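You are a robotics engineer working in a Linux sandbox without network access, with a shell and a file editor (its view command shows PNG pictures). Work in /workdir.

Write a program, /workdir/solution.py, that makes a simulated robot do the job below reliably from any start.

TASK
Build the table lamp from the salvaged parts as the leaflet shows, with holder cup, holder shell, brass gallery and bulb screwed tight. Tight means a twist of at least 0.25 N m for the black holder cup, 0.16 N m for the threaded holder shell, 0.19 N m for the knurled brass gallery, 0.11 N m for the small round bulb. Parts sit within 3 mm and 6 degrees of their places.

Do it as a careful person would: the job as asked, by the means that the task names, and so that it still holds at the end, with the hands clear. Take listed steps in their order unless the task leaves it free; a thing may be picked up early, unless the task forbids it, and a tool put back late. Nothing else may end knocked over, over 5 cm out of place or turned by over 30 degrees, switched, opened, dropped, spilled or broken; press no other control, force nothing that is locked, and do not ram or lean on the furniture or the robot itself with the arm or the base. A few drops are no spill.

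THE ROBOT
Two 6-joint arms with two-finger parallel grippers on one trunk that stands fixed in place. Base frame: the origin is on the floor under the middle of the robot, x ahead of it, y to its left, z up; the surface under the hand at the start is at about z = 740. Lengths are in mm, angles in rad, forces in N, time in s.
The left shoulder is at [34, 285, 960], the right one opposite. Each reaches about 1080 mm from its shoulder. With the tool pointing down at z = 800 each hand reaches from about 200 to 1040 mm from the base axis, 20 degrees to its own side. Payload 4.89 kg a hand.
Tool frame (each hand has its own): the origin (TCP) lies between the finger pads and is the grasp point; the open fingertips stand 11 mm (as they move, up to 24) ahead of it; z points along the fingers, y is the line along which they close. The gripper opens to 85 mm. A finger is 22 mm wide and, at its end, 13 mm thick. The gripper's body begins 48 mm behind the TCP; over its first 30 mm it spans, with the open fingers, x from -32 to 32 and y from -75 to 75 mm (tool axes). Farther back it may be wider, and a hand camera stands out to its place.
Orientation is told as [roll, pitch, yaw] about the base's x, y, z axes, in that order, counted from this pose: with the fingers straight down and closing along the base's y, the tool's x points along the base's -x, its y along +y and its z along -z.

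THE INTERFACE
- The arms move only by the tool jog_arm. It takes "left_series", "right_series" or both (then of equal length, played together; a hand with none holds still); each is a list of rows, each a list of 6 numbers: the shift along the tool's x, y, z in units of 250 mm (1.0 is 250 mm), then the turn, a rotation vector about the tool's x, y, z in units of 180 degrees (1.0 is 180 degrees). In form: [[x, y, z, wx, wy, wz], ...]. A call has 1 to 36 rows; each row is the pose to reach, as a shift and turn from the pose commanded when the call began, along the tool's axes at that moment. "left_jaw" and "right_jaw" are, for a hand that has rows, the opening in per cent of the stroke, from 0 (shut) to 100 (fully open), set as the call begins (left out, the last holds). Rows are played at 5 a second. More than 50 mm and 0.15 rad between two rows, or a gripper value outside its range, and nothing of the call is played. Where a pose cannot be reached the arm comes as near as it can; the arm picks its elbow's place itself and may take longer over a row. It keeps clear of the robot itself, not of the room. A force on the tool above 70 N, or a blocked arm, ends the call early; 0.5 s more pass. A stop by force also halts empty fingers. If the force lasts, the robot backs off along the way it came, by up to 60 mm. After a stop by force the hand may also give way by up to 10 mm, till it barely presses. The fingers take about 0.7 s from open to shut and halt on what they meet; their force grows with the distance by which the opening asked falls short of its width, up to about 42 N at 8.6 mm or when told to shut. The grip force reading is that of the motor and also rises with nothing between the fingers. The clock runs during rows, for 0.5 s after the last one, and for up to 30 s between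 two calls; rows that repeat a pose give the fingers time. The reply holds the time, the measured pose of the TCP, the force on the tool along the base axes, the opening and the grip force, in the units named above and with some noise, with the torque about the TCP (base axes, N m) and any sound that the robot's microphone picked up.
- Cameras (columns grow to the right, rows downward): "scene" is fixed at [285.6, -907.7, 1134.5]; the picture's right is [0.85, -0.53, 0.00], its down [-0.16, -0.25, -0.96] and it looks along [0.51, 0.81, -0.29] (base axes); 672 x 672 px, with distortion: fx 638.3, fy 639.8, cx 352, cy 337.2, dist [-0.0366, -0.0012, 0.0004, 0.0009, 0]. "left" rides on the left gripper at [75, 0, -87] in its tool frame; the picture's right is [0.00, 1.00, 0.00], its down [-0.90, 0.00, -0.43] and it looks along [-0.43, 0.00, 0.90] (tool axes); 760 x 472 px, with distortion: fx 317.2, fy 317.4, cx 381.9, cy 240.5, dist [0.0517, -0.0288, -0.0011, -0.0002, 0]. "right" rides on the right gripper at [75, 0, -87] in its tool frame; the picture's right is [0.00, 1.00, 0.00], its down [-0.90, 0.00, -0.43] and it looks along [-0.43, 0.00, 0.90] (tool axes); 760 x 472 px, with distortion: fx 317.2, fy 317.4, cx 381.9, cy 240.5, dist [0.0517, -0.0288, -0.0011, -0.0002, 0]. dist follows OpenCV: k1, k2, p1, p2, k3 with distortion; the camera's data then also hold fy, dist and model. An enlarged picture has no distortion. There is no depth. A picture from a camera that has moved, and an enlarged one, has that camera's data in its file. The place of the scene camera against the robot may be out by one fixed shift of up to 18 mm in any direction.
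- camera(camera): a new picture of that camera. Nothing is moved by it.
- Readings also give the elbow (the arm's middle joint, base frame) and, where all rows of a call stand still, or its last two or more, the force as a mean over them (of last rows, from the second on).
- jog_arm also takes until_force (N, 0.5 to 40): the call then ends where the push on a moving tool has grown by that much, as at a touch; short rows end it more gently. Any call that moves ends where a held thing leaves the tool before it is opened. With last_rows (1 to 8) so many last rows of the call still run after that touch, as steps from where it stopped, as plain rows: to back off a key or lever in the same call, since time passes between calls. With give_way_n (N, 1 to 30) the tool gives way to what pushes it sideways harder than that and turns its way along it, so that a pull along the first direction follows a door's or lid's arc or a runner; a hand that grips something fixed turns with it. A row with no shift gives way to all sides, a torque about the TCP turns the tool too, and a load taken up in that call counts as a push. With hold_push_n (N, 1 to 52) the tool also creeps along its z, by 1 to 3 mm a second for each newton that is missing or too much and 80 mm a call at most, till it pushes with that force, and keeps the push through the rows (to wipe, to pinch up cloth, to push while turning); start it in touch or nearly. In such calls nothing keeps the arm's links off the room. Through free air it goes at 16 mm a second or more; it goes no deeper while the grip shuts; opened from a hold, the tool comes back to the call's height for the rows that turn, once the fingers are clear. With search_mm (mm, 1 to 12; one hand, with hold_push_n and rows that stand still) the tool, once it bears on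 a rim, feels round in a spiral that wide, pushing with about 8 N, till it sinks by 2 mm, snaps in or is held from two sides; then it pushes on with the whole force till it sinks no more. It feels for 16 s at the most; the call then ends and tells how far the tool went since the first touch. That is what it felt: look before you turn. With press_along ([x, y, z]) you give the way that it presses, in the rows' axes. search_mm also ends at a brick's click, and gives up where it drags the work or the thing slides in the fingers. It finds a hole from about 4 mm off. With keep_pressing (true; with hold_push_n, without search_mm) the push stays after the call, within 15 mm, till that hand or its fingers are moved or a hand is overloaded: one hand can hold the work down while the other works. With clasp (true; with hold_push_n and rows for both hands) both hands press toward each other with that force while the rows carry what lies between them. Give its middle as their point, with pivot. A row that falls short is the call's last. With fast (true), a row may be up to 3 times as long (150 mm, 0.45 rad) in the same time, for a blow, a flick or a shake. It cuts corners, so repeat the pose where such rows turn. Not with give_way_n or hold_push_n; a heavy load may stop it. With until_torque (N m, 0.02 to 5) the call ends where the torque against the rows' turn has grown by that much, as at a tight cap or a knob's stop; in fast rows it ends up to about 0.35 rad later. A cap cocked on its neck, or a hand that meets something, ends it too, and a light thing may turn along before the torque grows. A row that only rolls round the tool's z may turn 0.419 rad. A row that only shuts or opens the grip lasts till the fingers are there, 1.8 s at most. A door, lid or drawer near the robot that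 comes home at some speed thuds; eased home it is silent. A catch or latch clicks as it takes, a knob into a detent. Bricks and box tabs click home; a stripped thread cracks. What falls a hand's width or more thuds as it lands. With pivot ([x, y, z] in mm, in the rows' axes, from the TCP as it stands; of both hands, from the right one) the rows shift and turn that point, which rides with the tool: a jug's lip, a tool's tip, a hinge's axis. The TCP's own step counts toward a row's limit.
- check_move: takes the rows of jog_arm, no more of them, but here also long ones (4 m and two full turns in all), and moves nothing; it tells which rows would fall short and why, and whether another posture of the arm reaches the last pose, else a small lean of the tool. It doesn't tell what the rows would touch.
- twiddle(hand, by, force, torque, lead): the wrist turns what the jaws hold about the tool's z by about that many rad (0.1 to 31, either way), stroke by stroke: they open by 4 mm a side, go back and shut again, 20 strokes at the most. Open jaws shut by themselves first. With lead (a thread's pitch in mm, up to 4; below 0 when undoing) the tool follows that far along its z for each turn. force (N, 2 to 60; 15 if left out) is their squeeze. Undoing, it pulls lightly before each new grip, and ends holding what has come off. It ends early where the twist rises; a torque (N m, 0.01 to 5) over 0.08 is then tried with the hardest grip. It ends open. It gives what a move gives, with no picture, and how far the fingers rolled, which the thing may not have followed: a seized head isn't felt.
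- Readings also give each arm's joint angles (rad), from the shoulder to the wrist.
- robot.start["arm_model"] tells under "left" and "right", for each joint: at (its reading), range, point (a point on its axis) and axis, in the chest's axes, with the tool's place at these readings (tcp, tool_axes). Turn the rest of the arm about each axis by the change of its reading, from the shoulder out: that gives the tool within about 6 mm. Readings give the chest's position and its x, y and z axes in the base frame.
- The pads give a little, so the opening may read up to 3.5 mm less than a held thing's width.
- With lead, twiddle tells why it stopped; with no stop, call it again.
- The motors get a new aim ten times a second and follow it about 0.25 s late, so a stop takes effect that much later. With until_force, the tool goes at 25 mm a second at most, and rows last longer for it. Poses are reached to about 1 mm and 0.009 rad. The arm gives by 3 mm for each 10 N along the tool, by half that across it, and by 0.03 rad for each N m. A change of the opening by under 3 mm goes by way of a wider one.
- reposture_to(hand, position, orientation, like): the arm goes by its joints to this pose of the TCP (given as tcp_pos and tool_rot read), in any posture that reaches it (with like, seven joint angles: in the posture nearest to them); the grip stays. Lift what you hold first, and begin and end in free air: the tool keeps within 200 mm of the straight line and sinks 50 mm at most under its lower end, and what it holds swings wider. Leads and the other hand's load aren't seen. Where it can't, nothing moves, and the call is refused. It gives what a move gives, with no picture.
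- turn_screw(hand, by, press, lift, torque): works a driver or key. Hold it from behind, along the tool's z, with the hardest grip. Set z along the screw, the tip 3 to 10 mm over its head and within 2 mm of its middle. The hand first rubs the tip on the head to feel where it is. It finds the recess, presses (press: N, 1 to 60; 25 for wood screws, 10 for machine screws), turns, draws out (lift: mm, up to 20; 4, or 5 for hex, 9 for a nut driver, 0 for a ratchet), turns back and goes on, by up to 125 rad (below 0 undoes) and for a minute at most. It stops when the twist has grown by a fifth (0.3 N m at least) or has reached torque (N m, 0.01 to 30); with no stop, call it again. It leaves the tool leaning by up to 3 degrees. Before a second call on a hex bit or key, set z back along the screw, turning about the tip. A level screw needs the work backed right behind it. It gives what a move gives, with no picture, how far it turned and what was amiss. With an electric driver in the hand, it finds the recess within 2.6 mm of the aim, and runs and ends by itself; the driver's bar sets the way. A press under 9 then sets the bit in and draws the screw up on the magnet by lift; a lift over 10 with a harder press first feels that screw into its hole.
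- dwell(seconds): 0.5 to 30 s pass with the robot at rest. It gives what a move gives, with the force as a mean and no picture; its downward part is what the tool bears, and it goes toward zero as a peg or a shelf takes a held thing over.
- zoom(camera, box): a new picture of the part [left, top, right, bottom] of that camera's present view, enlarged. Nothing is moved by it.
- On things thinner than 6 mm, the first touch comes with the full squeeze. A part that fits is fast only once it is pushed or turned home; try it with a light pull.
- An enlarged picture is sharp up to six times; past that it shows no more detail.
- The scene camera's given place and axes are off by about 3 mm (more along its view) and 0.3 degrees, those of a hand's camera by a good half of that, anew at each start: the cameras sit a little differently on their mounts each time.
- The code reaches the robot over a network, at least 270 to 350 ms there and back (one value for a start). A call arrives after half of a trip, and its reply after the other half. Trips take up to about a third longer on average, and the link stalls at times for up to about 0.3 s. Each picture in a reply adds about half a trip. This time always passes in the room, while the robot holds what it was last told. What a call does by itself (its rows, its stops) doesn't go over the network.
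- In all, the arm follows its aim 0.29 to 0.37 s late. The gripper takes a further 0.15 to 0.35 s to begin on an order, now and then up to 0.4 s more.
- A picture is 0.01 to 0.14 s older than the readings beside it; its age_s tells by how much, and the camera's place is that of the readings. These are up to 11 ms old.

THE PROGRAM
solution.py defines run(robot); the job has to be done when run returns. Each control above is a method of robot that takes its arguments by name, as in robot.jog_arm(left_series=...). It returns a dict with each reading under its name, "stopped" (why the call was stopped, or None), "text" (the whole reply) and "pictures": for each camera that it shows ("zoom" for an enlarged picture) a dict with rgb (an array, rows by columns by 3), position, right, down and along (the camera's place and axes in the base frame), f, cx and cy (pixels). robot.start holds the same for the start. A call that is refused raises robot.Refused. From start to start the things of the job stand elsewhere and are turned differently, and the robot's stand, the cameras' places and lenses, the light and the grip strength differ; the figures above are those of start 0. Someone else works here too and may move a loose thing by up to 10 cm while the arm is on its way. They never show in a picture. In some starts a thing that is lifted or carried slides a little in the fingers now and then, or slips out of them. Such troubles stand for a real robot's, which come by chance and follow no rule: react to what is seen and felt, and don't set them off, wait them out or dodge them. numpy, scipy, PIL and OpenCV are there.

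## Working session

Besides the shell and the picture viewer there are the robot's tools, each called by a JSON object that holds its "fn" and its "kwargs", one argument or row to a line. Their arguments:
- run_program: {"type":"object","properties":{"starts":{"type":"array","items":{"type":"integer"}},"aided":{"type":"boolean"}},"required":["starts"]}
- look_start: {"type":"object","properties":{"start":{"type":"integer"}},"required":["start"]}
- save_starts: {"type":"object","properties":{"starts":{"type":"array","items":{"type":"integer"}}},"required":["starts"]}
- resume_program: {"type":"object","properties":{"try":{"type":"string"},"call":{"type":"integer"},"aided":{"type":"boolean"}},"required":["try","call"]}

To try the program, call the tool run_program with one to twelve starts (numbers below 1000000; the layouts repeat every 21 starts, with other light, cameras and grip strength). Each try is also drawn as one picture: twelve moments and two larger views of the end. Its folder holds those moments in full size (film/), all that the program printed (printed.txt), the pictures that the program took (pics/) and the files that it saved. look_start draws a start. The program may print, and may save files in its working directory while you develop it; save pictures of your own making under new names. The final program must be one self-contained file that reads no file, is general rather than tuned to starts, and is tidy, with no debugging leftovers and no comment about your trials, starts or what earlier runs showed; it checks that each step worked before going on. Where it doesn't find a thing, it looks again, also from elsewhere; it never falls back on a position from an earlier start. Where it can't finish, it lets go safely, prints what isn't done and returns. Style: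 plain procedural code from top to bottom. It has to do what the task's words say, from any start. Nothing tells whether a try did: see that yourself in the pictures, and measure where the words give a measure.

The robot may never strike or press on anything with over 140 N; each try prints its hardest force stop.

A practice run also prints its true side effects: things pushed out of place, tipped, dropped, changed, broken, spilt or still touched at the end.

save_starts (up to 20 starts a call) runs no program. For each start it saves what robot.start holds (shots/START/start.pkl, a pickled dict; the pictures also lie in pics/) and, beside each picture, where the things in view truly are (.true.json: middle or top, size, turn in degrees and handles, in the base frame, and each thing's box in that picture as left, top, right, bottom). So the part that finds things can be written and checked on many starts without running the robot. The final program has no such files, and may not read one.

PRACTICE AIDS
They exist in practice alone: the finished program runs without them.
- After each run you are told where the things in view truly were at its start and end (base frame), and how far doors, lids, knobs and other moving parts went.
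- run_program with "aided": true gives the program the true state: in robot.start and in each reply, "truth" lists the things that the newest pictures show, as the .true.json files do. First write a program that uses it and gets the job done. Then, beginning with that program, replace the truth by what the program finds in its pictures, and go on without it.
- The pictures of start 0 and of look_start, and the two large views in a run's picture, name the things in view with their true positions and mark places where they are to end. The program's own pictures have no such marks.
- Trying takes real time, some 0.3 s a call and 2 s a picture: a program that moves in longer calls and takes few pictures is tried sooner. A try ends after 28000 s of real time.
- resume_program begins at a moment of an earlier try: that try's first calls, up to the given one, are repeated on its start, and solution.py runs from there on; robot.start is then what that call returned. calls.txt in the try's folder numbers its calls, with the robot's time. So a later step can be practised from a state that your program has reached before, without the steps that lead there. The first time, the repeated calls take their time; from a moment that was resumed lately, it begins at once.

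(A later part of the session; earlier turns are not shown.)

```bash
cd /workdir && ls -la . src dev && cat build.sh && wc -l src/*.py && cat src/a_parts.py src/b_vision.py
```

```text
.:
total 96
drwxr-xr-x  9 agent agent  4096 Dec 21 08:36 .
drwxr-xr-x 22 root  root   4096 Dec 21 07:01 ..
-rwxr-xr-x  1 agent agent   257 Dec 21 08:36 build.sh
drwxr-xr-x  2 agent agent  4096 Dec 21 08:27 data
drwxr-xr-x  2 agent agent  4096 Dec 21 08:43 dev
-rw-r--r--  1 agent agent   583 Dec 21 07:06 mont.py
drwxr-xr-x  2 agent agent  4096 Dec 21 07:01 pics
drwxr-xr-x 22 agent agent  4096 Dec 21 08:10 runs
drwxr-xr-x 23 agent agent  4096 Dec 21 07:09 shots
-rw-r--r--  1 agent agent 47270 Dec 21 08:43 solution.py
drwxr-xr-x  2 agent agent  4096 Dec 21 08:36 src
drwxr-xr-x  3 agent agent  4096 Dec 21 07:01 start0
-rw-r--r--  1 agent agent   690 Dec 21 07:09 truth.py

dev:
total 108
drwxr-xr-x 2 agent agent 4096 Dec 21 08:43 .
drwxr-xr-x 9 agent agent 4096 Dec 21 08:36 ..
-rw-r--r-- 1 agent agent 2134 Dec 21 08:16 colstat.py
-rw-r--r-- 1 agent agent 1409 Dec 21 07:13 e1.py
-rw-r--r-- 1 agent agent  645 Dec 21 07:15 e2.py
-rw-r--r-- 1 agent agent 1850 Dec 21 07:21 e3.py
-rw-r--r-- 1 agent agent  765 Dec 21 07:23 e4.py
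-rw-r--r-- 1 agent agent 1868 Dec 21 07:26 e5.py
-rw-r--r-- 1 agent agent  895 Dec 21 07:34 e6.py
-rw-r--r-- 1 agent agent 2157 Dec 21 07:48 e7.py
-rw-r--r-- 1 agent agent  959 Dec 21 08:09 e8.py
-rw-r--r-- 1 agent agent 4375 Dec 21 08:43 instr.py
-rw-r--r-- 1 agent agent 6040 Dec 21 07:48 lib0.py
-rw-r--r-- 1 agent agent 3114 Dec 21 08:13 meas.py
-rw-r--r-- 1 agent agent 1576 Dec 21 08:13 prof.py
-rw-r--r-- 1 agent agent  747 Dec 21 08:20 t1.py
-rw-r--r-- 1 agent agent 1441 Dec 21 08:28 t2.py
-rw-r--r-- 1 agent agent  332 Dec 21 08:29 t3.py
-rw-r--r-- 1 agent agent  688 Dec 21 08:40 t4.py
-rw-r--r-- 1 agent agent  474 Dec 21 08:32 t5.py
-rw-r--r-- 1 agent agent  585 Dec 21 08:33 t6.py
-rw-r--r-- 1 agent agent 1335 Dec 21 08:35 t7.py
-rw-r--r-- 1 agent agent  791 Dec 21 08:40 t8.py
-rw-r--r-- 1 agent agent  526 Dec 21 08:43 t9.py
-rw-r--r-- 1 agent agent 1968 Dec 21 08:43 tv.py

src:
total 64
drwxr-xr-x 2 agent agent  4096 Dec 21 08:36 .
drwxr-xr-x 9 agent agent  4096 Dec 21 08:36 ..
-rw-r--r-- 1 agent agent  4384 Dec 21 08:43 a_parts.py
-rw-r--r-- 1 agent agent  9873 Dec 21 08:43 b_vision.py
-rw-r--r-- 1 agent agent  3678 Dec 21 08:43 c_find.py
-rw-r--r-- 1 agent agent  3996 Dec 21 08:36 d_kin.py
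-rw-r--r-- 1 agent agent  4809 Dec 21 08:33 e_plan.py
-rw-r--r-- 1 agent agent  5518 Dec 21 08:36 f_move.py
-rw-r--r-- 1 agent agent 10637 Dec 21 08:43 g_task.py
#!/bin/sh
# usage: build.sh [extra files...]  (no argument: the plain program)
cd /workdir; cat src/[a-z]_*.py "$@" > solution.py; python3 -m pyflakes solution.py 2>/dev/null; python3 -c "import ast;ast.parse(open('solution.py').read())"; wc -l solution.py
   77 src/a_parts.py
  187 src/b_vision.py
   72 src/c_find.py
   73 src/d_kin.py
  110 src/e_plan.py
  121 src/f_move.py
  248 src/g_task.py
  888 total
"""Builds the table lamp: finds the parts with the hand cameras, threads them on in the leaflet's
order, screws cup, shell, gallery and bulb tight and sets the shade on top.

Lengths are in mm. A pose is [x, y, z, azimuth, tilt], the angles in degrees; with a tilt the
fingers lean toward the camera's side, so that the camera is on top.
"""
import cv2
import numpy as np
from scipy import ndimage
from scipy.spatial.transform import Rotation

TABLE = 740.0
HANDS = {"left": 1, "right": -1}


def arc(radius, height, half_width, half_height, first, last):
    angles = np.radians(np.linspace(first, last, 13))
    return list(zip(radius + half_width * np.cos(angles), height + half_height * np.sin(angles)))


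# The parts in the leaflet's order. All are round; outline lists (radius, height) from the bottom up.
# width: what the jaws read on it. tips: how far over its bottom the fingertips end, upright and tilted.
# entry, rest, seat: heights over the table at which its bottom meets the lamp, comes to rest and
# is home. tilts: the hand's tilts that clear the rod. torque: the twist to tighten it with, in N m.
PARTS = {
    "base": dict(colour="dark", outline=[(63.3, 0), (65, 4), (65, 8), (55, 13), (40, 17), (20, 21), (5, 22)],
                 width=9.6, tips=(112, 108), tilts=(0, 35, 50), seat=0),
    "foot cup": dict(colour="brass", outline=[(26.5, 0), (27, .5), (27, 8), (22, 10), (15, 11.5), (6.5, 12)],
                     width=52.8, tips=(1.5, 1.5), tilts=(50, 55), entry=152, seat=22),
    "barrel": dict(colour="oak", outline=[(14.5, 0), (17.3, 4), (19, 10), (19, 14), (17.6, 20), (14.7, 24)],
                   width=38.5, tips=(3, 3), tilts=(40, 50), entry=152, seat=34),
    "reel": dict(colour="brown", outline=[(22.5, 0), (24.6, 2), (25.3, 5), (25.3, 23), (24.6, 26), (22.5, 28)],
                 width=51.5, tips=(3, 3), tilts=(40, 50), entry=152, seat=58),
    "disc": dict(colour="white", outline=[(18, 0), (20, 2), (20, 12), (18, 14)],
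                 width=39.3, tips=(2, 2), tilts=(0, 35, 50), entry=152, seat=86),
    "ball": dict(colour="green", outline=arc(5.5, 14, 13.3, 13.3, -85, 85),
                 width=38.1, tips=(5, 3), tilts=(0, 35, 50), entry=152, seat=100),
    "sleeve": dict(colour="brass", outline=[(10, 0), (11, 1), (11, 13), (10, 14)],
                   width=22.0, tips=(2, 2), tilts=(0, 35, 50), entry=152, seat=128),
    "holder cup": dict(colour="dark", outline=[(11, 0), (19.5, 13), (19.7, 21), (17.2, 28)],
                       width=39.8, tips=(10, 6), tilts=(0, 35, 50), entry=152, rest=146, seat=142,
                       pitch=1.0, torque=0.35),
    "insert": dict(colour="porcelain", outline=[(14, 0), (15, 1), (15, 25), (14, 26)],
                   width=30.1, tips=(17, 14), tilts=(0, 35, 50), entry=171, seat=152),
    "shell": dict(colour="dark", outline=[(19.5, 0), (22.3, 10), (22.3, 13), (20, 36.5), (18.5, 38)],
                  width=40.9, tips=(16, 15), tilts=(0, 35, 50), entry=178, rest=169, seat=164,
                  pitch=1.5, torque=0.24),
    "gallery": dict(colour="brass", outline=[(27.5, 0), (28.7, 1), (28.7, 9), (26, 16), (25, 17)],
                    width=57.4, tips=(2, 1.5), tilts=(0, 35, 50), entry=202, rest=185, seat=179,
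                    pitch=2.5, torque=0.27),
    "bulb": dict(colour="white", outline=arc(0, 49.5, 22.5, 22.5, -50, 85),
                 width=44.4, tips=(36, 35), tilts=(0, 35, 50), entry=202, rest=189, seat=181,
                 pitch=3.6, torque=0.17),
    "shade": dict(colour="cream", outline=[(28.7, 0), (28.5, 79)],
                  width=57.8, tips=(55, 50), tilts=(0, 35, 50), entry=253, seat=189),
}
ROD_TOP = 152
CONTRAST = np.array([[1, 1, 1], [6, -6, 0], [0, 6, -6]], np.float32).T
MOUNT_SPREAD = np.array([2, 2, 2, .004, .004, .004])


def radius(name):
    return max(r for r, _ in PARTS[name]["outline"])


def height(name):
    return max(z for _, z in PARTS[name]["outline"])


# What the program knows as it goes along.
robot = None
reading = {}       # the newest readings
mount_error = {hand: np.zeros(6) for hand in HANDS}   # each hand camera's shift and turn on its mount
table_tint = {}    # the table's colour in each hand camera
spots = {}         # the bottom's middle of the base and of each part that is still loose
built = []         # the parts that are on the lamp
clutter = []       # other things on the table, as posts


# ---------------------------------------------------------------- pictures

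def fingertip(gap):
    """How far the fingertips stand ahead of the TCP at this opening."""
    return 11 + 0.94 * (np.sqrt(57.2 ** 2 - (gap / 2 - 4.9) ** 2) - 43.1)


def camera_of(view, error=None):
    """Place and axes of a view's camera, corrected for how it sits on its mount."""
    error = mount_error[view["hand"]] if error is None else error
    axes = Rotation.from_rotvec(error[3:]).as_matrix() @ view["axes"]
    return view["place"] + error[:3] @ view["axes"], axes


def project(view, points, error=None):
    """Pixels of points in the base frame; those far outside the lens's field get -1000."""
    place, axes = camera_of(view, error)
    x, y, depth = np.moveaxis((points - place) @ axes.T, -1, 0)
    x, y = x / np.maximum(depth, 1), y / np.maximum(depth, 1)
    k1, k2, p1, p2, k3 = view["dist"]
    r2 = np.minimum(x * x + y * y, 3.0)
    gain = 1 + k1 * r2 + k2 * r2 ** 2 + k3 * r2 ** 3
    bent = np.stack([x * gain + 2 * p1 * x * y + p2 * (r2 + 2 * x * x),
                     y * gain + p1 * (r2 + 2 * y * y) + 2 * p2 * x * y], -1)
    return np.where((r2 < 3.0)[..., None], bent * view["f"] + view["centre"], -1000.0)


def sample(image, pixels):
    pixels = np.asarray(pixels, np.float32)
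    return cv2.remap(image, pixels[..., 0], pixels[..., 1], cv2.INTER_LINEAR, borderValue=0)


def colours(view, pixels):
    return sample(view["rgb"], pixels).astype(np.float32) / 64


def tints(view, pixels):
    """Brightness, red over green and green over blue, all as logarithms."""
    return np.log(colours(view, pixels) + 8) @ np.array([[1 / 3, 1, 0], [1 / 3, -1, 1], [1 / 3, 0, -1]], np.float32)


def in_sight(view, pixels):
    return sample(view["open"], pixels) == 255


def unblocked_pixels(view, tcp, axes, gap):
    """255 where the picture shows the room, 0 where it shows the hand's own gripper."""
    mask = np.full(view["rgb"].shape[:2], 255, np.uint8)
    tip = fingertip(gap)
    boxes = [((-60, 19), (-45, 45), (-80, -52))]
    for side in (-1, 1):
        boxes.append(((-12, 11), side * (gap / 2 + np.array([-0.7, 12])), (tip - 40, tip - 1)))
        boxes.append(((-16, 14), side * (gap / 2 + np.array([-2, 24])), (tip - 62, tip - 38)))
        boxes.append(((-18, 20), side * np.array([gap / 4 + 6, gap / 4 + 52]), (-62, tip - 53)))
    place, camera_axes = camera_of(view)
    for box in boxes:
        corners = (tcp + np.array(np.meshgrid(*box)).reshape(3, -1).T @ axes.T - place) @ camera_axes.T
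        pixels = corners[:, :2] / np.maximum(corners[:, 2:], 4) * view["f"] + view["centre"]
        cv2.fillConvexPoly(mask, cv2.convexHull(pixels.astype(np.int32)), 0)
    return mask


def make_view(hand, picture, tcp, axes, gap):
    """A picture, slightly smoothed, with its camera."""
    rgb = cv2.GaussianBlur(picture["rgb"].astype(np.uint16) * 64, (0, 0), 0.6)
    view = dict(hand=hand, rgb=rgb, place=np.array(picture["position"], float),
                axes=np.array([picture["right"], picture["down"], picture["along"]], float),
                f=np.array([picture["f"], picture.get("fy", picture["f"])]),
                centre=np.array([picture["cx"], picture["cy"]]) - 0.5, dist=picture.get("dist", np.zeros(5)))
    view["open"] = unblocked_pixels(view, tcp, axes, gap)
    return view


def ramp(value, low, high):
    return np.clip((value - low) / (high - low), 0, 1)


def likeness(colour, view, pixels):
    """How much these pixels look like a colour, from 0 to 1, judged against the table's tint."""
    light, red, yellow = np.moveaxis(tints(view, pixels) - table_tint[view["hand"]], -1, 0)
    if colour == "brass":
        return ramp(yellow, .10, .26) * ramp(red - .45 * yellow, .07, .02)
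    if colour == "oak":
        return ramp(red, .05, .17) * ramp(yellow, .03, .10) * ramp(red - .45 * yellow, 0, .03)
    if colour == "brown":
        return ramp(red, .02, .12) * ramp(yellow - .5 * red, .03, -.03) * ramp(light, -.1, -.3)
    if colour == "green":
        return ramp(red, -.06, -.2)
    if colour in ("white", "porcelain"):
        white = ramp(yellow + .1 * light, -.025, -.065) * ramp(light, -.4, -.2) * ramp(red, -.16, -.11)
        contacts = ramp(yellow + .3 * light, .05, .1) * ramp(yellow, .4, .3) * ramp(red - .45 * yellow, .05, .02)
        return white if colour == "white" else np.maximum(white, 0.6 * contacts)
    if colour == "dark":
        grey = np.maximum(ramp(yellow, -.03, -.08), ramp(light, -1.1, -1.5))
        return ramp(light, -.25, -.6) * grey * ramp(abs(red + .06), .18, .12)
    if colour == "cream":
        return ramp(yellow, .02, .055) * ramp(yellow, .22, .16) * ramp(abs(red), .06, .04) * ramp(light, -.3, -.2)
    return ramp(abs(yellow), .06, .04) * ramp(abs(red), .045, .03) * ramp(abs(light + .1), .55, .45)


# ---------------------------------------------------------------- fitting outlines to pictures

ROUND = np.radians(np.arange(0, 360, 5))
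NORMALS = np.stack([np.cos(ROUND), np.sin(ROUND)], 1)
SURFACES = {name: np.array([(r * c, r * s, z) for r, z in part["outline"] for c, s in NORMALS])
            for name, part in PARTS.items()}


def edges(name, view, spot, reach):
    """Looks for the part's edge within reach (mm) of where its outline would be with its bottom at spot.

    For each direction in the picture it gives the outermost point of the part, the edge's pixel,
    whether that place can be seen, and how far the edge is to be trusted.
    """
    points = SURFACES[name]
    pixels = project(view, spot + points)
    outer = (pixels @ NORMALS.T).argmax(0)
    place, axes = camera_of(view)
    pixel_size = max((spot + points.mean(0) - place) @ axes[2], 1) / view["f"][0]
    step = max(0.1, pixel_size / 4)
    span, count = int(max(2.0, 2.5 * pixel_size) / step), int(reach / step) + 1
    offsets = np.arange(-count - span, count + span + 1) * step / pixel_size
    lines = pixels[outer, None] + NORMALS[:, None] * offsets[:, None]
    sums = ndimage.convolve1d(np.cumsum(likeness(PARTS[name]["colour"], view, lines), 1), [.5, .5, 0], 1)
    fall = (2 * sums[:, span:-span] - sums[:, :-2 * span] - sums[:, 2 * span:]) / span
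    change = ndimage.gaussian_filter1d(colours(view, lines) @ CONTRAST, 2.0, 1, order=1)
    clear = ndimage.minimum_filter1d(in_sight(view, lines), span + 1, 1)[:, span:-span]
    best = (ramp(fall, 0, 0.7) * clear * np.linalg.norm(change, axis=2)[:, span:-span]).argmax(1)
    seen = clear[:, count] & (pixels.min() > -999)
    return dict(points=points[outer], pixels=pixels[outer] + NORMALS * offsets[best + span, None], size=pixel_size,
                seen=seen, trust=seen * ramp((fall * clear)[np.arange(len(best)), best], 0.1, 0.3))


def misfit(view, spot, edge, error=None):
    """Distances (mm) from the outline at spot to the edge that was found."""
    return ((project(view, spot + edge["points"], error) - edge["pixels"]) * NORMALS).sum(1) * edge["size"]


def solve_robustly(off, slope, trust, reach, stiffness, stretch=0.0):
    """The change of the unknowns that best cancels off, outliers aside, against springs on each unknown."""
    change = np.zeros(slope.shape[1])
    for scale in np.geomspace(reach, reach / 4, 6):
        weighted = slope.T * trust / (1 + ((off + slope @ change) / scale) ** 2)
        change = -np.linalg.solve(weighted @ slope + np.diag(stiffness), weighted @ off + stiffness * stretch)
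    return change


def fit_outline(name, views, spot, reach=8.0, free_height=False):
    """Shifts spot till the part's outline lies on its edges. Gives the spot and the share that fits."""
    spot = np.array(spot, float)
    ways = np.eye(3)[:3 if free_height else 2]
    for reach in np.geomspace(reach, 2.0, 4):
        found = [(view, edges(name, view, spot, reach)) for view in views]
        off, *shifted = [np.concatenate([misfit(view, spot + way, edge) for view, edge in found]) for way in (0, *ways)]
        slope, trust = (shifted - off).T, np.concatenate([edge["trust"] for _, edge in found])
        change = solve_robustly(off, slope, trust, reach, np.full(len(ways), 0.05))
        spot += change @ ways
    seen = sum(edge["seen"].sum() for _, edge in found)
    return spot, (trust / (1 + ((off + slope @ change) / 1.2) ** 4)).sum() / max(seen, 40)


def calibrate_cameras(views, found):
    """Finds how each hand's camera sits on its mount, so that all views agree on where things stand."""
    for reach in (9.0, 6.0, 3.0, 2.0, 2.0):
        offs, slopes, trusts = [], [], []
        for view in views:
            error, first = mount_error[view["hand"]], 6 * list(HANDS).index(view["hand"])
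            for k, (name, spot) in enumerate(found.items()):
                edge = edges(name, view, spot, reach)
                if edge["trust"].sum() < 25:
                    continue
                off = misfit(view, spot, edge)
                slope = np.zeros((len(off), 12 + 2 * len(found)))
                for axis, way in enumerate(np.diag(MOUNT_SPREAD)):
                    slope[:, first + axis] = misfit(view, spot, edge, error + way) - off
                for axis, way in enumerate(np.eye(3)[:2]):
                    slope[:, 12 + 2 * k + axis] = misfit(view, spot + way, edge) - off
                offs.append(off), slopes.append(slope), trusts.append(edge["trust"])
        stretch = np.concatenate([mount_error[hand] / MOUNT_SPREAD for hand in HANDS] + [np.zeros(2 * len(found))])
        stiffness = np.r_[np.full(12, 1.0), np.full(2 * len(found), 0.05)]
        change = solve_robustly(np.concatenate(offs), np.vstack(slopes), np.concatenate(trusts), reach, stiffness, stretch)
        for hand, part in zip(HANDS, change[:12].reshape(2, 6)):
            mount_error[hand] = mount_error[hand] + part * MOUNT_SPREAD
        for name, shift in zip(found, change[12:].reshape(-1, 2)):
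            found[name] = found[name] + np.r_[shift, 0]
```

```bash
cd /workdir && cat src/c_find.py src/d_kin.py src/e_plan.py
```

```text
# ---------------------------------------------------------------- finding things on the table

CELL = 4.0
GRID = np.stack(np.meshgrid(np.arange(400, 1300, CELL), np.arange(-760, 680, CELL), indexing="ij"), -1)
table_room = np.zeros(GRID.shape[:2])   # each cell's distance from the table's edge and the clutter


def cell_of(spot):
    return tuple(np.clip(np.round((spot[:2] - GRID[0, 0]) / CELL), 0, np.array(GRID.shape[:2]) - 1).astype(int))


def seen_from_above(colour, views, level):
    """Likeness to a colour of each grid cell at this height, per view; nan where a view doesn't show it."""
    points = np.dstack([GRID, np.full(GRID.shape[:2], TABLE + level)])
    layers = []
    for view in views:
        pixels = project(view, points)
        steep = np.linalg.norm(GRID - view["place"][:2], axis=2) < 1.35 * (view["place"][2] - TABLE)
        layers.append(np.where(steep & in_sight(view, pixels), likeness(colour, view, pixels), np.nan))
    return np.array(layers, np.float32)


def table_top(views):
    """The grid cells that are seen to be bare table, and all cells of the table top that are in view."""
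    layers = seen_from_above("table", views, 0)
    bare = ndimage.binary_opening(np.nan_to_num(layers).max(0) > 0.6, iterations=2)
    labels, _ = ndimage.label(bare)
    cells = np.argwhere(bare & (labels == np.bincount(labels[bare], minlength=1).argmax()))
    top = np.zeros(bare.shape, np.uint8)
    if len(cells):
        cv2.fillConvexPoly(top, cv2.convexHull(cells[:, ::-1].astype(np.int32)), 1)
    return bare, (top > 0) & np.isfinite(layers).any(0)


def ring_mean(image, inner, outer):
    steps = np.arange(-np.ceil(outer / CELL), np.ceil(outer / CELL) + 1) * CELL
    distance = np.hypot(*np.meshgrid(steps, steps))
    kernel = ((distance >= inner) & (distance <= outer)).astype(np.float32)
    return cv2.filter2D(image.astype(np.float32), -1, kernel / kernel.sum())


def candidates(name, views, bare, top):
    """Places where the part may stand, as (score, name, spot)."""
    part, size = PARTS[name], radius(name)
    level = max(z for r, z in part["outline"] if r > size - 0.6)
    layers = seen_from_above(part["colour"], views, level)
    mean = np.nansum(layers, 0) / np.maximum(np.isfinite(layers).sum(0), 1)
    blob = ring_mean(mean, 0.6 * size, size - 1) - ring_mean(mean, size + 4, size + 12)
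    around = ring_mean(bare, size + 12, size + 35) / np.maximum(ring_mean(top, size + 12, size + 35), 0.3)
    alone = ramp(around, 0.45, 0.75) * ndimage.binary_erosion(top, iterations=3) * ramp(abs(GRID[..., 1]), 720, 570)
    blob *= alone
    peaks = np.argwhere((blob == ndimage.maximum_filter(blob, 9)) & (blob > 0.1))
    found = []
    for cell in sorted(map(tuple, peaks), key=lambda cell: -blob[cell])[:8]:
        showing = [view for view, layer in zip(views, layers) if np.isfinite(layer[cell])]
        if showing:
            spot, share = fit_outline(name, showing, np.r_[GRID[cell], TABLE])
            witnesses = min(len(showing) + 1.5, len(views) + 1.5, 4) / min(len(views) + 1.5, 4)
            found.append((share * min(1.0, 0.6 + blob[cell]) * alone[cell] * witnesses, name, spot))
    return found


def find_parts(names, views, taken=()):
    """Spots of those of the named parts that the views show, away from the spots that are taken."""
    table, found = table_top(views), {}
    for score, name, spot in sorted((c for name in names for c in candidates(name, views, *table)), key=lambda c: -c[0]):
        free = all(np.linalg.norm(spot[:2] - other[:2]) > 30 for other in [*taken, *found.values()])
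        if name not in found and free and score > 0.2:
            found[name] = spot
    return found


# ---------------------------------------------------------------- reach and clearance

SHOULDER_Z, UPPER_ARM, FOREARM, ARM_OFFSET, WRIST_LINK, HAND_LENGTH = 960, 425, 392, 134, 100, 242
ROLL_LIMIT = 168
UP = np.array([0.0, 0.0, 1.0])
CAMERA = np.array([75.0, 0.0, -87.0])
CAMERA_AXES = np.array([[0, 1, 0], [-0.903, 0, -0.43], [-0.43, 0, 0.903]])


def tool_axes(pose):
    """The tool's axes as columns, for one pose or many."""
    turn, tilt = np.radians(pose[..., 3]), np.radians(pose[..., 4])
    side = np.stack([-np.sin(turn), np.cos(turn), 0 * turn], -1)
    ahead = np.stack([-np.cos(turn) * np.sin(tilt), -np.sin(turn) * np.sin(tilt), -np.cos(tilt)], -1)
    return np.stack([np.cross(side, ahead), side, ahead], -1)


def shoulder(hand):
    return np.array([60.0, 420.0 * HANDS[hand], SHOULDER_Z])


def arm_at(hand, poses):
    """For each pose: the reach to spare, the last joint's roll, and points along wrist and forearm."""
    axes = tool_axes(poses)
    wrist = poses[..., :3] - HAND_LENGTH * axes[..., 2]
    out = wrist - shoulder(hand)
    heading = np.arctan2(out[..., 1], out[..., 0]) + HANDS[hand] * np.arcsin(
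        ARM_OFFSET / np.maximum(np.hypot(out[..., 0], out[..., 1]), ARM_OFFSET))
    across = np.stack([-np.sin(heading), np.cos(heading), 0 * heading], -1)
    link = np.cross(axes[..., 2], across)
    link /= np.linalg.norm(link, axis=-1, keepdims=True)
    knuckle = wrist - WRIST_LINK * link
    joint = knuckle + HANDS[hand] * ARM_OFFSET * across
    span = np.linalg.norm(joint - shoulder(hand), axis=-1, keepdims=True)
    along = (joint - shoulder(hand)) / span
    bend = np.arccos(np.clip((span ** 2 + FOREARM ** 2 - UPPER_ARM ** 2) / (2 * span * FOREARM), -1, 1))
    to_elbow = np.sin(bend) * np.cross(along, across) - np.cos(bend) * along
    roll = np.degrees(np.arctan2(-(axes[..., 1] * link).sum(-1), -(axes[..., 0] * link).sum(-1)))
    points = [knuckle + 50 * link, knuckle - 15 * link, (knuckle + joint) / 2, joint, joint + 20 * HANDS[hand] * across]
    points += [joint + way * to_elbow for way in (70, 140, 210)]
    return np.minimum(UPPER_ARM + FOREARM - span[..., 0], span[..., 0] - 230), roll, np.stack(points, -2)


def hand_balls(gap):
    """Balls [x, y, z, radius] in the tool frame that make up fingers, gripper and camera."""
    tip = fingertip(gap)
    balls = [(0, 0, -84, 36), (0, 0, -125, 45), (0, 0, -170, 42), (0, 0, -215, 44), (0, 0, -255, 46),
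             (84, 0, -106, 22), (55, 0, -122, 14), (-48, 0, -125, 22)]
    for side in (-1, 1):
        balls += [(x, side * (gap / 2 + 6.5), tip - back, 6.5) for x in (-5, 5) for back in (6.5, 18, 30)]
        balls += [(0, side * (gap / 2 + 14), tip - 46, 14), (0, side * (gap / 4 + 37), -62, 18)]
    return np.array(balls)


def clearance(hand, poses, gap, posts, load=None):
    """The least distance from hand, arm and load (a ball in the tool frame) to the posts, for each pose.

    Posts are upright cylinders [x, y, radius, top]. The table counts for everything but the fingers.
    It is -100 where a pose is out of reach or too near the other arm.
    """
    poses = np.atleast_2d(poses)
    balls = hand_balls(gap) if load is None else np.vstack([hand_balls(gap), load])
    spare, roll, arm = arm_at(hand, poses)
    centres = np.concatenate([poses[:, None, :3] + balls[:, :3] @ tool_axes(poses).transpose(0, 2, 1), arm], 1)
    sizes = np.r_[balls[:, 3], np.full(arm.shape[1], 46)]
    beside = np.linalg.norm(centres[:, :, None, :2] - posts[:, :2], axis=-1) - posts[:, 2]
    distance = np.hypot(np.maximum(beside, 0), np.maximum(centres[..., 2:] - posts[:, 3], 0)).min(2, initial=200)
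    bulky = np.r_[hand_balls(gap)[:, 3] > 10, np.zeros(len(balls) - len(hand_balls(gap)), bool), [True] * arm.shape[1]]
    distance = np.minimum(distance, np.where(bulky, centres[..., 2] - TABLE, 200))
    allowed = (spare > 6) & (abs(roll) < ROLL_LIMIT) & (HANDS[hand] * centres[..., 1].T > -370).all(0)
    return np.where(allowed, (distance - sizes).min(1), -100)


# ---------------------------------------------------------------- planning

TURNS = np.arange(-180, 180, 10)


def unwound(hand, poses):
    """The same poses, their azimuths counted the way the last joint has to get there."""
    out = poses[..., :2] - shoulder(hand)[:2]
    near = np.degrees(np.arctan2(out[..., 1], out[..., 0])) + arm_at(hand, poses)[1]
    poses = np.array(poses, float)
    poses[..., 3] = near + (poses[..., 3] - near + 180) % 360 - 180
    return poses


def shifted(pose, by):
    pose = np.array(pose, float)
    pose[..., :3] += by
    return pose


def grip_offset(name, tilt):
    """Where the part's bottom is in the tool frame when it is held as planned."""
    part = PARTS[name]
    corner = np.array([-11.0 if tilt else 0.0, 0.0, fingertip(part["width"])])
    return corner - part["tips"][bool(tilt)] * UP @ tool_axes(np.array([0, 0, 0, 0, tilt]))


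def holding_pose(offset, bottom, turn, tilt):
    """The pose, or one for each turn, that puts the point at offset in the tool frame on bottom."""
    pose = np.stack(np.broadcast_arrays(0.0, 0.0, 0.0, turn, tilt), -1)
    return shifted(pose, bottom - tool_axes(pose) @ offset)


def backward(pose):
    """The level direction from the fingers to the wrist; none for an upright hand."""
    turn = np.radians(pose[..., 3])
    return np.stack([np.cos(turn), np.sin(turn), 0 * turn], -1) * (pose[..., 4:] > 10)


def opening(name):
    return min(PARTS[name]["width"] + 18, 85)


def hover_height(name):
    """How far over its grip the hand looks at a part."""
    return max(100, (ROD_TOP if name == "base" else height(name)) + 35) - PARTS[name]["tips"][0]


def lamp_top():
    return max([ROD_TOP] + [PARTS[name]["seat"] + height(name) + 8 for name in built])


def posts(without=()):
    """All that stands on the table as upright cylinders [x, y, radius, top]."""
    found = [(*spot[:2], radius(name), TABLE + height(name)) for name, spot in spots.items() if name not in without]
    if "base" in spots and "base" not in without:
        found.append((*spots["base"][:2], 5, TABLE + ROD_TOP))
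        found += [(*spots["base"][:2], radius(name), TABLE + PARTS[name]["seat"] + height(name) + 8) for name in built]
    return np.array(found + clutter).reshape(-1, 4)


def best_turn(hand, stations, gap, obstacles, liked=None):
    """Of poses for each turn at several stations: the roomiest turn's score and its pose at the first."""
    near = obstacles[np.linalg.norm(obstacles[:, :2] - stations[0][0, :2], axis=1) < 520]
    room = np.min([clearance(hand, poses, gap, near) for poses in stations], 0)
    spare = np.min([arm_at(hand, poses)[0] for poses in stations], 0)
    poses = unwound(hand, stations[0])
    liked = pose_of(hand)[3] if liked is None else liked
    score = np.minimum(room, 25) + 0.4 * np.minimum(spare, 30) - 0.02 * abs(poses[:, 3] - liked)
    score = np.where(room > 3, score, -np.inf)
    return score.max(), poses[score.argmax()]


def plan_pick(hand, name, spot, tilt):
    grip = holding_pose(grip_offset(name, tilt), spot, TURNS, tilt)
    stations = [shifted(grip, UP * hover_height(name) * share) for share in (0, 0.3, 0.6, 1)]
    return best_turn(hand, stations, opening(name), posts(without=[name]))


def plan_place(hand, name, lamp, tilt, liked=None):
    part = PARTS[name]
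    home = holding_pose(grip_offset(name, tilt), lamp + UP * part["seat"], TURNS, tilt)
    over = shifted(home, UP * (part["entry"] - part["seat"] + 20))
    stations = [home, shifted(home, 45 * backward(home)), (home + over) / 2, over, shifted(over, 110 * backward(over))]
    return best_turn(hand, stations, opening(name), posts(without=[name, "base"]), liked)


def plan_screwing(name, lamp):
    """The score and the hand that best reaches the part on the lamp, upright and all the way round."""
    grip = holding_pose(grip_offset(name, 0), lamp + UP * PARTS[name]["rest"], TURNS, 0)
    over = shifted(grip, UP * (height(name) - PARTS[name]["tips"][0] + 15))
    scores = {}
    for hand in HANDS:
        room = np.sort(clearance(hand, grip, opening(name), posts(without=[name, "base"])))[3]
        spare = arm_at(hand, over)[0].min()
        scores[hand] = min(room, 25) + 0.4 * min(spare, 30) if room > 3 and spare > 8 else -np.inf
    return max(zip(scores.values(), scores))


def plan_transfer(name, lamp):
    """The score, hand and grip pose with which the part is best taken to a lamp standing there."""
    plans = []
    for hand in HANDS:
        for rank, tilt in enumerate(PARTS[name]["tilts"]):
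            pick, grip = plan_pick(hand, name, spots[name], tilt)
            if pick > -np.inf:
                plans.append((min(pick, plan_place(hand, name, lamp, tilt)[0]) - 6 * rank, hand, grip))
    return max(plans, key=lambda plan: plan[0], default=(-np.inf, None, None))
```

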